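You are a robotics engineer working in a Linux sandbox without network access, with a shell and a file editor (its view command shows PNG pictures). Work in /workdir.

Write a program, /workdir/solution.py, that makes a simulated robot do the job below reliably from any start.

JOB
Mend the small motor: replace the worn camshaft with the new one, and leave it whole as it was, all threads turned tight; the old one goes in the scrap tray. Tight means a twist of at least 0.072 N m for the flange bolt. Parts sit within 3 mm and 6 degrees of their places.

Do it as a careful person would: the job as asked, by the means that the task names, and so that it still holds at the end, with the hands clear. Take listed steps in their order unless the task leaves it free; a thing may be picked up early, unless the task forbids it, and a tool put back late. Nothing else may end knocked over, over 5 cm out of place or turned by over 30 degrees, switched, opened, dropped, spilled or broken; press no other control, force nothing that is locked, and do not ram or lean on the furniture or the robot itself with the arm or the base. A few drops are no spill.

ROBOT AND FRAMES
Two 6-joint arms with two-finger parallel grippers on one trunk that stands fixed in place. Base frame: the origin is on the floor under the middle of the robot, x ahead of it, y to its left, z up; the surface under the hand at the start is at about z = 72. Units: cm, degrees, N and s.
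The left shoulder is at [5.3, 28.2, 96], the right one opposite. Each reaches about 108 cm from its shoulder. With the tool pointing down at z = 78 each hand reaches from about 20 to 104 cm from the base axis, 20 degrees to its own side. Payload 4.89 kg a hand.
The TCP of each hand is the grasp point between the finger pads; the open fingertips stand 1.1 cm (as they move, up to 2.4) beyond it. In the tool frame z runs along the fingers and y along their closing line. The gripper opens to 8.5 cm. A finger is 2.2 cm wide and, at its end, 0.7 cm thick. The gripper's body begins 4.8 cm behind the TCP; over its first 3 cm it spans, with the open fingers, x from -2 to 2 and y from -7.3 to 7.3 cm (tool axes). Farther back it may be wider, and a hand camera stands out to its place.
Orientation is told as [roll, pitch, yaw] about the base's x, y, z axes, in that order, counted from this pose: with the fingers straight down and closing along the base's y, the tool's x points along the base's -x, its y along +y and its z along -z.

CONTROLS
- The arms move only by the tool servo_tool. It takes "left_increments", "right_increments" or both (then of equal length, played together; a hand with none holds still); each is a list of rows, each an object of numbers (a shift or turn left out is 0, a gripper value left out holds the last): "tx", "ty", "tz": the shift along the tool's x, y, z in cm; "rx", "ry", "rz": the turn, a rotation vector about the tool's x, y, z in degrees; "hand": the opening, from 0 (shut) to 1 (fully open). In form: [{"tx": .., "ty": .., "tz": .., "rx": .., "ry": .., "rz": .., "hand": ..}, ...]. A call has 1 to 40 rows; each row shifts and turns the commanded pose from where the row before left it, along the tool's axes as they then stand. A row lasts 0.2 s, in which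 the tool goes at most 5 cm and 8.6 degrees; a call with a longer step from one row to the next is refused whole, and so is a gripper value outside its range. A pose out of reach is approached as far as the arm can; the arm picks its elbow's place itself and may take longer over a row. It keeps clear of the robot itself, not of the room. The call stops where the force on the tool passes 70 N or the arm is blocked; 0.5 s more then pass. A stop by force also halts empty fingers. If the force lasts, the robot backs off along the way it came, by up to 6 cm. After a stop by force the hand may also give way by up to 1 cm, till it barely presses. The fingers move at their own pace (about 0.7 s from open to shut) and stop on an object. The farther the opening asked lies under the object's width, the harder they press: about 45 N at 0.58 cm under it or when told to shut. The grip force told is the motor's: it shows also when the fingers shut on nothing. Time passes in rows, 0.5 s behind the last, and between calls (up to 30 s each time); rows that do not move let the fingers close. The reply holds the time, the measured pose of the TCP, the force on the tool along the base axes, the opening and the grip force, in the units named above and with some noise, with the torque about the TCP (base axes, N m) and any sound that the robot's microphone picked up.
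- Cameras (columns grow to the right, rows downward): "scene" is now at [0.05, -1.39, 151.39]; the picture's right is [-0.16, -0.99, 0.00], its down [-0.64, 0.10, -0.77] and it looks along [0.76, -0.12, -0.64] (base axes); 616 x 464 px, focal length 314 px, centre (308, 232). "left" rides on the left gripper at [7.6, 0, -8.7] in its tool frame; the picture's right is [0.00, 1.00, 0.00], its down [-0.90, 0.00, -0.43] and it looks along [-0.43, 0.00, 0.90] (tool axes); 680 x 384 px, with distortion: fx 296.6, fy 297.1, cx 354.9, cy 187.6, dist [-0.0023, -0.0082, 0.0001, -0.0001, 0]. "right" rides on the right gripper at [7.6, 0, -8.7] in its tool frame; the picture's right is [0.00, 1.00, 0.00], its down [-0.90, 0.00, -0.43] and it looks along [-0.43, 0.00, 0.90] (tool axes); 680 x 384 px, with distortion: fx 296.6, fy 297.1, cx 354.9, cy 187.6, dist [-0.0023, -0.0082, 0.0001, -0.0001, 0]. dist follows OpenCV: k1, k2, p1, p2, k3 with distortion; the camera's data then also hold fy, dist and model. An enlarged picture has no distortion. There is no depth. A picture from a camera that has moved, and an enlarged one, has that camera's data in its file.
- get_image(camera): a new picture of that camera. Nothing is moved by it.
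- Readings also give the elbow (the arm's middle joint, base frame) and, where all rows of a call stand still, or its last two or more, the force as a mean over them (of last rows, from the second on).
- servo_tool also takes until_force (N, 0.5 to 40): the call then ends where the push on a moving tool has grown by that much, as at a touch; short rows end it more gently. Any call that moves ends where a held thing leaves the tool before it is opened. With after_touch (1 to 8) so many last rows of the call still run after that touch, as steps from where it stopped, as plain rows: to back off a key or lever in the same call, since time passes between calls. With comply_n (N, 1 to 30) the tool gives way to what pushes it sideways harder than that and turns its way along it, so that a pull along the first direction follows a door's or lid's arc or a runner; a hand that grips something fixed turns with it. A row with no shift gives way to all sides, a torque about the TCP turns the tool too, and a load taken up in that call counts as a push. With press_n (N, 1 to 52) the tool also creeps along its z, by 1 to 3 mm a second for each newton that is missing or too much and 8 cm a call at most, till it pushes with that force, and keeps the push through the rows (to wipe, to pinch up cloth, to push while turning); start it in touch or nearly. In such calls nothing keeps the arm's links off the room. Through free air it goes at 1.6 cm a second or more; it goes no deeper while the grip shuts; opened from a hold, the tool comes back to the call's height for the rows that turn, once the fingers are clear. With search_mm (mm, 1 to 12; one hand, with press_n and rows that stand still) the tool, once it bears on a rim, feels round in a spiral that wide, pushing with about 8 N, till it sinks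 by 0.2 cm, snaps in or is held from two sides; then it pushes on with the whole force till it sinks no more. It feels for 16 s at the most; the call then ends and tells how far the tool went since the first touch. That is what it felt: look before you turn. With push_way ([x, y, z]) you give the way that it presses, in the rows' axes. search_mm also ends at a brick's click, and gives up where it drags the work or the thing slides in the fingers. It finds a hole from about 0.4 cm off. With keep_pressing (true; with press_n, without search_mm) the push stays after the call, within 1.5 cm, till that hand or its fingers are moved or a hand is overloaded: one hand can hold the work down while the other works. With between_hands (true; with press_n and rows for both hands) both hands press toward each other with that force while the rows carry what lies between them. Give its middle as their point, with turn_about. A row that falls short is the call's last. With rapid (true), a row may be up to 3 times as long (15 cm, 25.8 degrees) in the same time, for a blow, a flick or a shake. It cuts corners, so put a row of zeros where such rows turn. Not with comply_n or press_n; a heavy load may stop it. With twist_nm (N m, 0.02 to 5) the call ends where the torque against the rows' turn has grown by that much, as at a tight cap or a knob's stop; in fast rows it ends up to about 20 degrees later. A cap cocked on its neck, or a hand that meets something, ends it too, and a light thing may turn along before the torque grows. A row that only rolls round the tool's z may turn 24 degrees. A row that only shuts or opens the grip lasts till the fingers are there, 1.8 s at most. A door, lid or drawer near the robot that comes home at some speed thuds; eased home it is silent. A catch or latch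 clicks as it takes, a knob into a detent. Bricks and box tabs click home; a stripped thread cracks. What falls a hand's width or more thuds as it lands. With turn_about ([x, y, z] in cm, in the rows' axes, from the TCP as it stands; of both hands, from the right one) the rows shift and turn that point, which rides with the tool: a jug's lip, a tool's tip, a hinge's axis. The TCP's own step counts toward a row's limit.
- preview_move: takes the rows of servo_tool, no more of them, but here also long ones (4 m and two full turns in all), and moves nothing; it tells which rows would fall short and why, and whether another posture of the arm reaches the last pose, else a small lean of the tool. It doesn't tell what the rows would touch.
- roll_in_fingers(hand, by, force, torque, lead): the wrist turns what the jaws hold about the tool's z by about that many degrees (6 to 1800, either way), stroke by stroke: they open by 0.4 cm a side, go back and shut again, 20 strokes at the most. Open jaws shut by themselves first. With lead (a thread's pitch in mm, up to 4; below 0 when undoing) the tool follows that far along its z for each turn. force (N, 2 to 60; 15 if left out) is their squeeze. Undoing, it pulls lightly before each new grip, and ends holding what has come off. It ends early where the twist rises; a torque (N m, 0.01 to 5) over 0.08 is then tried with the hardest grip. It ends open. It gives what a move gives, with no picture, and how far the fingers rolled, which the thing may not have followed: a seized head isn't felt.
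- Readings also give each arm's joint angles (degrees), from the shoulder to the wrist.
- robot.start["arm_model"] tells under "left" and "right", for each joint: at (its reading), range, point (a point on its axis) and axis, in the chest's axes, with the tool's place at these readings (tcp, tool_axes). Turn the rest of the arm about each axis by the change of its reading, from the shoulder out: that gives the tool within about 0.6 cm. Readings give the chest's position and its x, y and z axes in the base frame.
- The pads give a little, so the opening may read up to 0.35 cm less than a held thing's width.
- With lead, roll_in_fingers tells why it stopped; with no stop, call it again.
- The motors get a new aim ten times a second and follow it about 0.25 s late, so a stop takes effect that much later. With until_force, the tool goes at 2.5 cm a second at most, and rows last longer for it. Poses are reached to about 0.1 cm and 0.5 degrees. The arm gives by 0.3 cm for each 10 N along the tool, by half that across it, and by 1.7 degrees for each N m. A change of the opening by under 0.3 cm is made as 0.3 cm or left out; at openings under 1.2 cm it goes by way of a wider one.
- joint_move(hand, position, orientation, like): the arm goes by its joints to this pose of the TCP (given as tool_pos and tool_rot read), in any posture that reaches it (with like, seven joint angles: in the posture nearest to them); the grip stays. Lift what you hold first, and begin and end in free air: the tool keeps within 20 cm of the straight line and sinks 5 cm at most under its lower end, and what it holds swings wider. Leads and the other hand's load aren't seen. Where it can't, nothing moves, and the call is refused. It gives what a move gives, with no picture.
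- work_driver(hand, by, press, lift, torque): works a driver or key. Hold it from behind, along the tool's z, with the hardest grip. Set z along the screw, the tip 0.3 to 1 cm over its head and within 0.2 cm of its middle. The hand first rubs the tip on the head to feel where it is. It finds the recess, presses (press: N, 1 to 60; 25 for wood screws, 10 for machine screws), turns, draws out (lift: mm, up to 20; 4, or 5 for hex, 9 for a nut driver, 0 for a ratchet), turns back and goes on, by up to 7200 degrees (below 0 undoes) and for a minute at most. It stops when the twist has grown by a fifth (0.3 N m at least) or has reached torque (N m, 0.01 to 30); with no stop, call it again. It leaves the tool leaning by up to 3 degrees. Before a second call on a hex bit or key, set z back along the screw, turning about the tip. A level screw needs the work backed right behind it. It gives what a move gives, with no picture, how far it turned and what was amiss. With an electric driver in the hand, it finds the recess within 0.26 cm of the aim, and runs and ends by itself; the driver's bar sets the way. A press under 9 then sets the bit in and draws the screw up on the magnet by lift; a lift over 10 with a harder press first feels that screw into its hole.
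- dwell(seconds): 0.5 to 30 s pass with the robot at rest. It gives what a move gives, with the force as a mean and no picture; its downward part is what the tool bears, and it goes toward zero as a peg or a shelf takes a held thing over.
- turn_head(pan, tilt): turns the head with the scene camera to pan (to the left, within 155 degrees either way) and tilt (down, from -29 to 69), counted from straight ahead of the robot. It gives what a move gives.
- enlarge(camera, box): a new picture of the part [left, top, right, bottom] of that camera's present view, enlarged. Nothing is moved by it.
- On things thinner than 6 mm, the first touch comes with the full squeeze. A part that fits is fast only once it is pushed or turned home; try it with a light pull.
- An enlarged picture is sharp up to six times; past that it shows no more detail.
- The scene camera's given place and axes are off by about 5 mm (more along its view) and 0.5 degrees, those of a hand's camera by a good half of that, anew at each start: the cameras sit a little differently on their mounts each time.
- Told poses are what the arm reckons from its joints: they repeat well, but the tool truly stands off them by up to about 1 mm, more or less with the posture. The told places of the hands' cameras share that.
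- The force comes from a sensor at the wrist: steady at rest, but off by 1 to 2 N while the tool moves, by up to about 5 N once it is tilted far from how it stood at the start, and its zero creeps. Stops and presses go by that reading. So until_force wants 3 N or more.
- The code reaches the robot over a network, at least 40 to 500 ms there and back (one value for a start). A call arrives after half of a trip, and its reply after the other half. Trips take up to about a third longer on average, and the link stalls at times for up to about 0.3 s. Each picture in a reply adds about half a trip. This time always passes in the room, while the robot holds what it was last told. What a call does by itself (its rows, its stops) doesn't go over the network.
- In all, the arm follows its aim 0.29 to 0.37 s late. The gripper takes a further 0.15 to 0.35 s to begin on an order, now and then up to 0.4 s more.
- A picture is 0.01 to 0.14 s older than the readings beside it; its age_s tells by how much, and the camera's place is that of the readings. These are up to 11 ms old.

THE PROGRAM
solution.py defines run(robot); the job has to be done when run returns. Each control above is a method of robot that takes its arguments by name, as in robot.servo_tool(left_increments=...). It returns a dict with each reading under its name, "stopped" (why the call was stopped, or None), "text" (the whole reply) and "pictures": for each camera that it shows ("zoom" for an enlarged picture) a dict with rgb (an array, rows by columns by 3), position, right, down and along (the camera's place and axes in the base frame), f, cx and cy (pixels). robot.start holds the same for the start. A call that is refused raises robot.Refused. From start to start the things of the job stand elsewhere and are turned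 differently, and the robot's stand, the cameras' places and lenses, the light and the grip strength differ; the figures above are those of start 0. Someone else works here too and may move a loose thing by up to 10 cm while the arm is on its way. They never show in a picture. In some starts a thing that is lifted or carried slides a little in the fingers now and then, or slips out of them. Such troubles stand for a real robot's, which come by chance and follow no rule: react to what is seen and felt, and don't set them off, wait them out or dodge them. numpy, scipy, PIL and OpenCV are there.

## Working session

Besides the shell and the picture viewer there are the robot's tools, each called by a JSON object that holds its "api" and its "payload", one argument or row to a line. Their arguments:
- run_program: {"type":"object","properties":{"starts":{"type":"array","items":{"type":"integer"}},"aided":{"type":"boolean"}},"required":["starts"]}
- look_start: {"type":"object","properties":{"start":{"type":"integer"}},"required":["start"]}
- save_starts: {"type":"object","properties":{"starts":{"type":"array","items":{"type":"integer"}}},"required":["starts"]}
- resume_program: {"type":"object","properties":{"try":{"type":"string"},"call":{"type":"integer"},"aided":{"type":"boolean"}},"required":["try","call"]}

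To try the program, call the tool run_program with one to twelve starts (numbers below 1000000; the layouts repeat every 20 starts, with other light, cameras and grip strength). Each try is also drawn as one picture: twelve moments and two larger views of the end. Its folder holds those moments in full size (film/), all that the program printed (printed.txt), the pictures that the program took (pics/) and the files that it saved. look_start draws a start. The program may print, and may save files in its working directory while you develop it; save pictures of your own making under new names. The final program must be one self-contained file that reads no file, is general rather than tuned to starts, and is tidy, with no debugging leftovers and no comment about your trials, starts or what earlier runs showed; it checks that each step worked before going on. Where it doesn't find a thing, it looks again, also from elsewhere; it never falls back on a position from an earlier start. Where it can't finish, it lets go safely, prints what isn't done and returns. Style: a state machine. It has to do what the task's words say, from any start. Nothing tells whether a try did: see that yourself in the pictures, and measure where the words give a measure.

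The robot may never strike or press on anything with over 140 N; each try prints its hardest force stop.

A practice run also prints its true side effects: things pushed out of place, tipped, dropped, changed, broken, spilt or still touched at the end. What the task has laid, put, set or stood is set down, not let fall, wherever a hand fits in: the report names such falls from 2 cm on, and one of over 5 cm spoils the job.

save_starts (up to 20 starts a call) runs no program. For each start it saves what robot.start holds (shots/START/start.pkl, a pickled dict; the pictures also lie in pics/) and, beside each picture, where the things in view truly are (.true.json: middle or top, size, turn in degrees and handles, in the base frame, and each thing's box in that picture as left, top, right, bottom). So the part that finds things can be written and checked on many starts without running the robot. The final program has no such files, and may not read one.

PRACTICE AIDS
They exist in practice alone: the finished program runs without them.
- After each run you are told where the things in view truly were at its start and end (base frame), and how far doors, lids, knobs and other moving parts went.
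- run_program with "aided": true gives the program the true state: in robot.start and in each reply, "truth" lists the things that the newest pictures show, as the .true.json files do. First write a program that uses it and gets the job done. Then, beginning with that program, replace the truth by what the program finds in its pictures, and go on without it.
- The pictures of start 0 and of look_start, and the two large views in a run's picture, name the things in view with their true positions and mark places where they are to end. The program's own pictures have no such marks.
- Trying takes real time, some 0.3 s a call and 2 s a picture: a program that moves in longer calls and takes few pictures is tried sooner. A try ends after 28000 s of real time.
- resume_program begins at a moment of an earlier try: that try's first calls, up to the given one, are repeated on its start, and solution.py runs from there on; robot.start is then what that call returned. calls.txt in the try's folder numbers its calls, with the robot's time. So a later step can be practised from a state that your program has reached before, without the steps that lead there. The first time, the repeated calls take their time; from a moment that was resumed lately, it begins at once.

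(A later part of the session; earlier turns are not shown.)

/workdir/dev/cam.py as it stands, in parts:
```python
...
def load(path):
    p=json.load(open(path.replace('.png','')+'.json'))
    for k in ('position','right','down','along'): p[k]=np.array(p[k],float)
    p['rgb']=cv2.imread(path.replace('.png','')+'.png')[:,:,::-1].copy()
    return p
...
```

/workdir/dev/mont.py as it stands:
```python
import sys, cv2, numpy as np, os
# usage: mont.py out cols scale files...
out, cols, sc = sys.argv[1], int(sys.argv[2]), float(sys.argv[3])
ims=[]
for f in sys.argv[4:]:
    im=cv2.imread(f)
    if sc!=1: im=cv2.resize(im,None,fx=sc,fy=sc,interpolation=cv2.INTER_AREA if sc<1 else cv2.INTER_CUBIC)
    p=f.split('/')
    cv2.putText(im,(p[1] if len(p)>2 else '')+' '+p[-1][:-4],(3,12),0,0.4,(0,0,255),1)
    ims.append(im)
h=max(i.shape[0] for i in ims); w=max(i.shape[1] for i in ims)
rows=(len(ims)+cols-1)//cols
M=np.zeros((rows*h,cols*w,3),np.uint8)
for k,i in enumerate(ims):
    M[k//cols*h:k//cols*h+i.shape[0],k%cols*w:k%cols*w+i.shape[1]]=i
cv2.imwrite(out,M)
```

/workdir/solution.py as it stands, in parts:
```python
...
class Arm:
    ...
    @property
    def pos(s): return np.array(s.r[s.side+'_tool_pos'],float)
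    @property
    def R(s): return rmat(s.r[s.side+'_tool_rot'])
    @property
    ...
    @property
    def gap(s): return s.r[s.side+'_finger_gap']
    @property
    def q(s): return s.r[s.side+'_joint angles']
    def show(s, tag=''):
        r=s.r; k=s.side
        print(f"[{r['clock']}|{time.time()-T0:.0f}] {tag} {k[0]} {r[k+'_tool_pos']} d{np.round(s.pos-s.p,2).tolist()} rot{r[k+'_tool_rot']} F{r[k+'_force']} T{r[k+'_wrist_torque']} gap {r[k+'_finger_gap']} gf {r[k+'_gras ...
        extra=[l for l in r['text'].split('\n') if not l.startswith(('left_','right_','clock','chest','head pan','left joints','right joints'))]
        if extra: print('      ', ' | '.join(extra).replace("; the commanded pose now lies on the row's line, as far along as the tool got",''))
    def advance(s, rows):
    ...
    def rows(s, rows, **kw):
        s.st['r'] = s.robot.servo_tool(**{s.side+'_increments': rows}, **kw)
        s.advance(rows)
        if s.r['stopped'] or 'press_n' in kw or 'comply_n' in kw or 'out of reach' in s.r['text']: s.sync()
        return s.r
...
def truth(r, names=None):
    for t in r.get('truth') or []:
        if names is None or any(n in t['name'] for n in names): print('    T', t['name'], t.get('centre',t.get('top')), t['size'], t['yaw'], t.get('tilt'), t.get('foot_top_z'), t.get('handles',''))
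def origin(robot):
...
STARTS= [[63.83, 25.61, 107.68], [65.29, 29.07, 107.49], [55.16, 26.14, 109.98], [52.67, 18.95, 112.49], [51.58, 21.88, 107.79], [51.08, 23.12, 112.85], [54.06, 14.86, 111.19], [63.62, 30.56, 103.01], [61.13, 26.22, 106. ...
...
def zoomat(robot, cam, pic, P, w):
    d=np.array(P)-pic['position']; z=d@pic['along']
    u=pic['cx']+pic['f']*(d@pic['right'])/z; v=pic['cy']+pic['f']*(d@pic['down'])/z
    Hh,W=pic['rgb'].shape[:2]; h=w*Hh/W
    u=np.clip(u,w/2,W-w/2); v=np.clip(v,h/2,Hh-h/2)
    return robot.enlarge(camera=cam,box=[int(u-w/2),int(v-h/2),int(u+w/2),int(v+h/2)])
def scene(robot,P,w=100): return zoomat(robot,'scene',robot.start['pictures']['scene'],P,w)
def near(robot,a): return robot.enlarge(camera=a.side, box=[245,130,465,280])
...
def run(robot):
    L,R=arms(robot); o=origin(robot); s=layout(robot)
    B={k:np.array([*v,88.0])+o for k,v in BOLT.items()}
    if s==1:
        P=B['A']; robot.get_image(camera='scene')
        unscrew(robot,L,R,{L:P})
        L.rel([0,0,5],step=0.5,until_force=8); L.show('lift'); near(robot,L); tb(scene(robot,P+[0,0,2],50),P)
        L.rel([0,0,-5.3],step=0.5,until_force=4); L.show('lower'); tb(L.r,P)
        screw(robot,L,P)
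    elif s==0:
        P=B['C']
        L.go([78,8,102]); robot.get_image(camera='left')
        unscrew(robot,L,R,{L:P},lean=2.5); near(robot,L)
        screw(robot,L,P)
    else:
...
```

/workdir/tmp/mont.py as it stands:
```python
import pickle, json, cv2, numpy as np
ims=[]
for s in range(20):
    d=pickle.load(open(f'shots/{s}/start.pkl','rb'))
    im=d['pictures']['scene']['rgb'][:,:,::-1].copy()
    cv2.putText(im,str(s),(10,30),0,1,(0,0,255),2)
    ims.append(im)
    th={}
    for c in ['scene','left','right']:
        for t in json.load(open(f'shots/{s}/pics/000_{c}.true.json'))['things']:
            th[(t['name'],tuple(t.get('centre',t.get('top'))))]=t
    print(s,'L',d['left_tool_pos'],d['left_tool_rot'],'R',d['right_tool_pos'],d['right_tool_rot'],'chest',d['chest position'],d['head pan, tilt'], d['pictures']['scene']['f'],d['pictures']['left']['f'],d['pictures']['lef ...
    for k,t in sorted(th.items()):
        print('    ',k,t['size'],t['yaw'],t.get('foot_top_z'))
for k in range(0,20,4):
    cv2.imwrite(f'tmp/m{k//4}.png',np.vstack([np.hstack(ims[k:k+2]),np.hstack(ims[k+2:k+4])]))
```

```bash
cd /workdir; grep -v "stroke [1-6]\|^       bolt" runs/006_start2/printed.txt | head -24 | cut -c1-250; python3 dev/mont.py tmp/a.png 2 1 $(ls runs/006_start1/pics/*zoom.png | head -2) $(ls runs/006_start2/pics/*scene.png | tail -2) $(ls runs/006_start2/pics/*zoom.png | tail -2)
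```

```text
[3.1|3] above l [67.85 12.65 91.37] d[0.05 -0.0 -0.03] rot[0.0 -0.1 -30.1] F[-0.4 -0.2 0.2] T[0.02 -0.04 0.0] gap 2.16 gf 0.1 q3,6 84.8 -16.0
[4.0|3] at l [67.75 12.63 90.41] d[-0.05 -0.02 0.01] rot[0.0 -0.1 -30.1] F[0.0 -0.3 0.9] T[0.03 0.01 -0.02] gap 2.16 gf 0.0 q3,6 85.7 -15.9
[7.9|6] above r [83.02 1.7 91.43] d[0.02 -0.1 0.03] rot[0.1 0.0 -30.1] F[-0.8 -1.3 0.8] T[0.17 -0.12 0.01] gap 2.23 gf 0.2 q3,6 23.6 51.0
[8.8|6] at r [83.0 1.74 90.48] d[0.0 -0.06 0.08] rot[0.1 0.0 -30.1] F[-0.4 -0.8 1.4] T[0.11 -0.06 0.01] gap 2.23 gf 0.1 q3,6 25.3 51.0
[14.8|31] stroke 0 l [67.8 12.59 90.55] d[0.0 -0.06 -0.15] rot[0.0 -0.2 135.9] F[0.1 -0.6 -5.7] T[0.04 0.02 0.0] gap 1.2 gf 26.2 q3,6 85.2 150.0
[14.8|31] stroke 0 r [82.99 1.77 90.52] d[-0.01 -0.03 -0.19] rot[0.1 -0.2 171.4] F[-0.5 -0.8 -3.5] T[0.14 0.03 0.01] gap 1.2 gf 27.0 q3,6 24.3 -150.4
[73.0|198] stroke 7 l [67.79 12.63 91.17] d[-0.01 -0.02 -0.26] rot[0.0 -0.1 135.8] F[-0.2 -0.4 0.0] T[0.06 -0.03 -0.01] gap 1.2 gf 23.1 q3,6 84.9 149.9
free left
[73.0|198] stroke 7 r [82.99 1.72 91.26] d[-0.01 -0.08 -0.18] rot[0.0 -0.2 171.1] F[0.1 -0.2 -0.2] T[0.03 0.01 0.0] gap 1.2 gf 27.3 q3,6 23.5 -150.2
free right
    T side cover [75.4, 5.0, 87.4] [20.0, 17.1, 5.2] -90.0 0 [84.8, 90.0] 
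    T flange bolt [67.8, 12.7, 86.9] [1.7, 1.7, 4.9] 135.0 0 [84.4, 89.3] 
    T flange bolt [71.5, -4.1, 86.1] [1.7, 1.7, 4.9] -90.0 0 [83.7, 88.6] 
    T flange bolt [83.0, 1.7, 86.9] [1.7, 1.7, 4.9] 171.0 0 [84.4, 89.3] 
    T flange bolt [81.1, 14.1, 86.1] [1.7, 1.7, 4.9] -90.0 0 [83.7, 88.6] 
[82.9|208] above l [81.18 14.08 91.38] d[0.08 -0.02 -0.02] rot[-0.1 0.0 -29.7] F[0.1 -0.6 0.3] T[0.05 -0.01 0.04] gap 2.21 gf 0.1 q3,6 57.0 -18.9
[83.7|208] at l [81.16 14.06 90.45] d[0.06 -0.04 0.05] rot[-0.1 -0.1 -29.7] F[-0.5 0.1 0.3] T[-0.01 -0.08 -0.01] gap 2.21 gf 0.0 q3,6 57.9 -18.9
[86.1|210] above r [73.9 -5.78 97.76] d[0.0 0.0 0.0] rot[0.3 0.0 -166.7] F[0.3 -0.8 0.8] T[0.11 0.04 0.01] gap 2.21 gf 0.0 q3,6 60.1 -175.2
       right hand out of reach, approached as far as the arm can: row 1 (row 1: joint 6 at its end (1 is at the shoulder); short by 0.3 cm and 7.0 degrees)
[87.0|210] at r [73.89 -5.65 97.64] d[0.0 0.0 0.0] rot[0.4 0.0 -166.7] F[0.1 -0.8 0.6] T[0.11 0.01 0.02] gap 2.21 gf 0.0 q3,6 60.1 -175.1
       right hand out of reach, approached as far as the arm can: row 1 (row 1: joint 6 at its end (1 is at the shoulder); short by 0.4 cm and 7.0 degrees)
[92.8|224] stroke 0 l [81.14 14.01 90.46] d[0.04 -0.09 -0.24] rot[0.0 0.4 139.7] F[1.5 -2.9 -4.0] T[0.0 -0.04 -0.02] gap 1.2 gf 26.4 q3,6 58.3 150.4
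[92.8|224] stroke 0 r [73.82 -5.62 97.94] d[-0.07 0.03 0.07] rot[0.2 0.5 168.3] F[-0.2 -0.5 0.2] T[0.06 -0.02 0.0] gap 0.6 gf 0.1 q3,6 60.3 -150.0
free right
```

View /workdir/tmp/a.png

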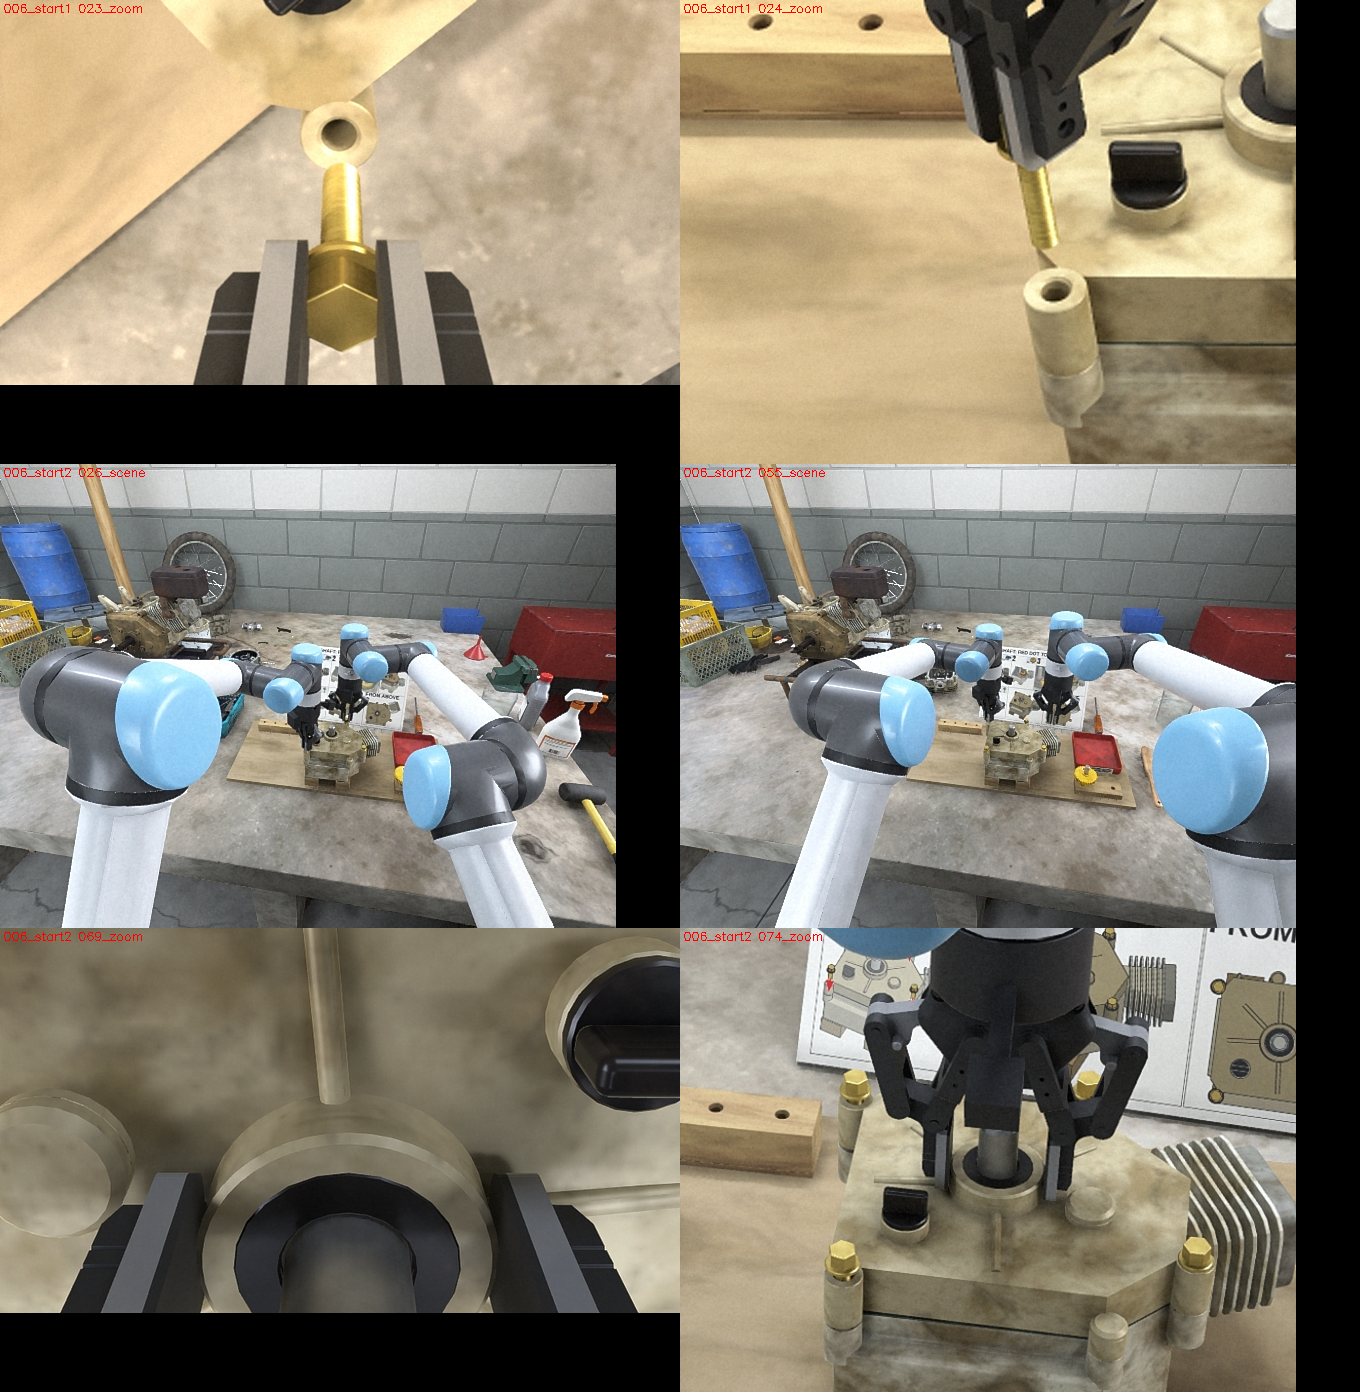

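```bash
cd /workdir; cat > dev/lib1.py <<'EOF'
import json, pickle, time
import numpy as np, cv2
from scipy.spatial.transform import Rotation as Rot
DOWN = np.diag([-1.,1.,-1.]); UP=np.array([0,0,1.])
T0=time.time()
def rv(v): return Rot.from_rotvec(v,degrees=True).as_matrix()
def unit(v): return np.asarray(v,float)/np.linalg.norm(v)
def H(cm): return [{'hand':cm/8.5}]
def spin(deg, dz=0, per=24):
    n=max(1,int(np.ceil(abs(deg)/per-1e-9)))
    return [dict(rz=float(-deg/n), tz=float(-dz/n))]*n
class Arm:
    def __init__(s, robot, side, st):
        s.robot, s.side, s.st = robot, side, st
        s.sg=1 if side=='left' else -1
        s.sh=np.array([6,42*s.sg,96.])
    @property
    def r(s): return s.st['r']
    @property
    def pos(s): return np.array(s.r[s.side+'_tool_pos'],float)
    @property
    def R(s): return Rot.from_euler('xyz', s.r[s.side+'_tool_rot'], degrees=True).as_matrix() @ DOWN
    @property
    def tip(s): return s.pos+2.4*s.R[:,2]
    @property
    def F(s): return np.array(s.r[s.side+'_force'],float)
    @property
    def T(s): return np.array(s.r[s.side+'_wrist_torque'],float)
    @property
    def gap(s): return s.r[s.side+'_finger_gap']
    @property
    def q(s): return s.r[s.side+'_joint angles']
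    @property
    def wrist(s): return s.sg*s.q[6]
    @property
    def lean(s):
        z=-s.R[:,2]; c=np.cross(UP,z); n=np.linalg.norm(c)
        return c/max(n,1e-9)*np.degrees(np.arctan2(n,z[2]))
    @property
    def yaw(s):
        M=rv(-s.lean)@s.R@DOWN; y=np.degrees(np.arctan2(M[1,0],M[0,0])); g=s.sg*(s.q[6]-s.q[0])
        return y+360*np.round((g-y)/360)
    def heading(s,P):
        d=np.array(P[:2])-s.sh[:2]
        return np.degrees(np.arctan2(d[1],d[0])+s.sg*np.arcsin(13.3/np.linalg.norm(d)))
    def leanv(s,P,deg):
        a=np.radians(s.heading(P)); return deg*np.array([np.sin(a),-np.cos(a),0])
    def need(s,P):
        for deg in np.arange(0,30,0.25):
            z=rv(s.leanv(P,deg))@UP; W=P+26.6*z; a=np.radians(s.heading(W)); u=np.array([np.cos(a),np.sin(a),0]); n=np.cross(UP,u)
            E=W-10*unit(np.cross(n,z))-s.sh
            if np.hypot(E@u,E[2])<81.3: return deg
    def show(s, tag=''):
        r=s.r; k=s.side
        print(f"[{r['clock']}|{time.time()-T0:.0f}] {tag} {k[0]} tip{np.round(s.tip-s.st.get('o',0),2).tolist()} lean{np.round(s.lean[:2],1).tolist()} y{s.yaw:.1f} F{r[k+'_force']} T{r[k+'_wrist_torque']} gap {r[k+'_finger_gap']} gf {r[k+'_grasp_force']}".replace(', ',' '))
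        extra=[l for l in r['text'].split('\n') if not l.startswith(('left_','right_','clock','chest','head pan','left joints','right joints'))]
        if extra: print('      ', ' | '.join(extra).replace("; the commanded pose now lies on the row's line, as far along as the tool got",'').replace('the force on the tool changed by as much as was asked','force'))
    def rows(s, rows, **kw):
        s.st['r'] = s.robot.servo_tool(**{s.side+'_increments': rows}, **kw)
        if 'out of reach' in s.r['text'] or 'sound' in s.r['text'] or 'heard' in s.r['text']: s.show('!!')
        return s.r
    def plan(s, tip, yaw=None, lean=None, hand=None, step=3.0, astep=6.0, ease=True):
        a=np.r_[s.tip,s.lean,s.yaw]
        b=np.r_[tip, s.lean if lean is None else lean*np.ones(3), s.yaw if yaw is None else yaw]
        n=int(max(1,np.ceil(np.linalg.norm((b-a)[:3])/step),np.ceil(np.linalg.norm((b-a)[3:])/astep)))
        w=np.ones(n)
        if ease and n>1: w=np.r_[0.3,0.7,np.ones(n-1),0.6,0.25]
        p,R=s.pos,s.R; out=[]
        for t in np.cumsum(w)/w.sum():
            c=a+(b-a)*t; R2=rv(c[3:6])@rv([0,0,c[6]])@DOWN; p2=c[:3]-2.4*R2[:,2]
            row=dict(zip(('tx','ty','tz','rx','ry','rz'),map(float,np.r_[R.T@(p2-p),Rot.from_matrix(R.T@R2).as_rotvec(degrees=True)])))
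            if hand is not None: row['hand']=hand/8.5
            out.append(row); p,R=p2,R2
        return out
    def go(s, tip, yaw=None, lean=None, hand=None, step=3.5, astep=8.0, **kw):
        rows=s.plan(np.array(tip,float),yaw,lean,hand,step,astep,ease='until_force' not in kw)
        for i in range(0,len(rows),40):
            s.rows(rows[i:i+40], **kw)
            if s.r['stopped']: break
        return s.r
    def rel(s, d, **kw): return s.go(s.tip+np.array(d,float), **kw)
    def fine(s, tip, yaw=None, lean=None, **kw):
        s.go(tip,yaw,lean,**kw)
        for k in range(2):
            if np.linalg.norm(s.tip-tip)>0.05: s.go(tip,yaw,lean)
    def grip(s, cm): return s.rows(H(cm))
    def call(s, name, **kw):
        s.st['r']=getattr(s.robot,name)(**kw); return s.r
def multi(d,**kw):
    n=max(len(v) for v in d.values()); a=list(d)[0]
    a.st['r']=a.robot.servo_tool(**{k.side+'_increments':v+[{}]*(n-len(v)) for k,v in d.items()},**kw)
    return a.r
def arms(robot):
    st={'r':robot.start}
    return Arm(robot,'left',st), Arm(robot,'right',st)
OO=np.zeros(3)
def truth(r, names=None):
    for t in r.get('truth') or []:
        if names is None or any(n in t['name'] for n in names): print('    T', t['name'], np.round(t.get('centre',t.get('top'))-OO,2).tolist(), t['size'], t['yaw'], t.get('tilt'), t.get('foot_top_z'), t.get('handles',''))
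def origin(robot,a):
    r=robot.get_image(camera='scene'); robot_scene.append(r['pictures']['scene'])
    t=[t for t in r['truth']+robot.start['truth'] if t['name']=='scrap tray' and 'top' in t][0]
    OO[:]=[5*round((t['top'][0]-91.5)/5),5*round((t['top'][1]+23.2)/5),0]; a.st['o']=OO
    return OO
robot_scene=[]
BOLT={'A':(72.8,12.65),'B':(76.53,-4.1),'C':(88.0,1.78),'D':(86.1,14.07)}
def zoomat(robot, cam, pic, P, w):
    d=np.array(P)-pic['position']; z=d@pic['along']
    u=pic['cx']+pic['f']*(d@pic['right'])/z; v=pic['cy']+pic['f']*(d@pic['down'])/z
    Hh,W=pic['rgb'].shape[:2]; h=w*Hh/W
    u=np.clip(u,w/2,W-w/2); v=np.clip(v,h/2,Hh-h/2)
    return robot.enlarge(camera=cam,box=[int(u-w/2),int(v-h/2),int(u+w/2),int(v+h/2)])
def scene(robot,P,w=100): return zoomat(robot,'scene',robot_scene[0],P,w)
def hz(a,P,w):
    R=a.R; pic=dict(position=a.pos+R@[7.6,0,-8.7],right=R@[0,1,0],down=R@[-0.9025,0,-0.4307],along=R@[-0.4307,0,0.9025],f=296.6,cx=354.9,cy=187.6,rgb=np.zeros((384,680)))
    return zoomat(a.robot,a.side,pic,P,w)
def near(a): return a.robot.enlarge(camera=a.side, box=[245,130,465,280])
def tb(r,P):
    for t in r.get('truth') or []:
        if 'bolt' in t['name'] and np.linalg.norm(np.array(t['centre'][:2])-P[:2])<2: print('       bolt',np.round(t['centre']-OO,2).tolist(),t['yaw'],t['tilt'],t['foot_top_z'])
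def layout(robot): return int(np.argmin(np.linalg.norm(np.array(STARTS)-robot.start['head pan, tilt'],axis=1)))
EOF
python3 - <<'EOF' >> dev/lib1.py
import pickle
print("STARTS=",[pickle.load(open(f'shots/{s}/start.pkl','rb'))['head pan, tilt'] for s in range(20)])
EOF
cat > dev/e5.py <<'EOF'
def unscrew(jobs):
    for a,P in jobs.items():
        a.rows(spin(-a.wrist))
        a.go(P+[-2,0,6],-30,a.leanv(P,a.need(P+[-2,0,6])),hand=2.2)
        a.go(P+[0,0,1],-30,a.leanv(P,a.need(P+[0,0,1.2])))
        a.fine(P,-30,a.leanv(P,a.need(P+[0,0,1.2]))); a.show('at')
    multi({a:spin(-60*np.floor((a.wrist+170)/60)) for a in jobs})
    multi({a:H(0.6)+spin(150-a.wrist,(150-a.wrist)/360*0.125) for a in jobs})
    act=dict(jobs)
    for k in range(12):
        for a,P in list(act.items()):
            if k>5:
                a.rows([{'tz':-0.3}]); a.show('pull %d'%k)
                if a.F[2]>-2.5: del act[a]
                a.rows([{'tz':0.3}])
        if not act: break
        multi({a:H(2.0)+spin(-300)+H(0.6)+spin(300,0.104) for a in act})
    multi({a:H(2.0)+spin(-180)+H(0.6)+spin(180-a.wrist) for a in jobs})
    for a,P in jobs.items(): a.show('free'); tb(a.r,P)
def screw(a,P):
    for k in range(10):
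        a.rows(H(2.0)+spin(60*np.floor((170-a.wrist)/60))+H(0.6))
        a.rows(spin(-150-a.wrist,(-150-a.wrist)/360*0.125),twist_nm=0.2); a.show('in %d'%k); tb(a.r,P)
        if a.r['stopped']: break
    a.call('dwell',seconds=0.5); a.show()
    for k in range(14):
        a.rows([{'rz':2 if k<6 else 8},{},{},{}]); a.show('more'); tb(a.r,P)
    a.grip(2.0); a.show(); near(a)
    a.call('roll_in_fingers',hand=a.side,by=200,lead=1.25,torque=0.15); a.show('roll'); tb(a.r,P)
def cover_off(robot,L,R,o,yaw):
    R.go(o+[70,-25,100],0,0)
    P=o+[80.05,6.0,87.9]
    L.go(P+[0,0,7],yaw,0,hand=5.6); robot.get_image(camera='left')
    L.go(P+[0,0,0.6],yaw,0)
    L.rel([0,0,-2],step=0.1,until_force=3); L.show('touch')
    L.rel([0,0,0.25]); L.grip(0); L.call('dwell',seconds=0.5); L.show('gripped')
    for k in range(4):
        L.rows([{'tz':-0.2}]*2); L.show('lift'); truth(L.r,['cover'])
        if L.F[2]<-25: break
    if L.F[2]<-15 or L.gap<3:
        L.grip(6); L.rel([0,0,6]); return
    L.rel([0,0,7.5],step=0.4,until_force=12); L.call('dwell',seconds=0.5); L.show('lift'); truth(scene(robot,o+[80,5,90]),['bolt','cover'])
    if L.tip[2]<95: return
    L.rel([0,21.5,0],step=2); L.show(); truth(scene(robot,o+[80,15,90],160),['bolt','cover'])
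    L.go([L.tip[0],L.tip[1],80],step=2)
    L.rel([0,0,-6],step=0.25,until_force=8); L.show('down'); L.grip(5.6); L.rel([0,0,10]); robot.get_image(camera='left'); L.rel([-10,10,10])
    truth(scene(robot,o+[80,26,76]),['bolt','cover'])
    truth(scene(robot,o+[80,4,85],70))
    R.go(o+[79,1,95],0,0); truth(robot.get_image(camera='right')); hz(R,o+[79,3,84],280)
    R.go(o+[82,1,93],0,0); hz(R,o+[79,3,84],280)
    R.go(o+[80,-1,93],60,0); hz(R,o+[79,3,84],280)
def run(robot):
    L,R=arms(robot); s=layout(robot); o=origin(robot,L)
    B={k:np.array([*v,88.0])+o for k,v in BOLT.items()}
    if s in (11,):
        P=B['A']; unscrew({L:P}); screw(L,P)
    elif s in (2,1):
        for pl,pr in ('AC','DB'):
            unscrew({L:B[pl],R:B[pr]})
            multi({a:H(2.2)+[{'tz':-3}]*2 for a in (L,R)})
            R.rel([-8,-8,0])
        cover_off(robot,L,R,o,0 if s==2 else 20)
    else:
        for i,k in enumerate('DCBA'):
            P=B[k]; Q=o+[97.4,33.0-4.13*i,76.9]
            unscrew({L:P})
            deg=max(L.need(P+[0,0,6.2]),L.need(Q+[0,0,5.5]))
            if deg>0:
                t=np.r_[P[:2],88.8]; L.grip(2.0); L.fine(t,None,L.leanv(P,deg)); L.grip(0.6)
            L.go(P+[0,0,6.2],step=0.5,until_force=8); L.show('lift'); tb(near(L),P)
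            M=Q+[-10,0,17.3]
            L.go(M,L.heading(M),L.leanv(M,deg))
            L.fine(Q+[0,0,5.5],L.heading(Q),L.leanv(Q,deg)); L.show('over'); tb(near(L),Q)
            L.rel([0,0,-6],step=0.25,until_force=4); L.show('in'); tb(L.r,Q)
            if L.tip[2]>80.5:
                L.rows([{}]*3,press_n=8,search_mm=4); L.show('search'); tb(L.r,Q)
            L.grip(2.2); L.rel([0,0,3]); tb(near(L),Q); L.go(M)
        cover_off(robot,L,R,o,0)
EOF
cat dev/lib1.py dev/e5.py > solution.py; python3 -c "import solution"
```

```text
(no output)
```

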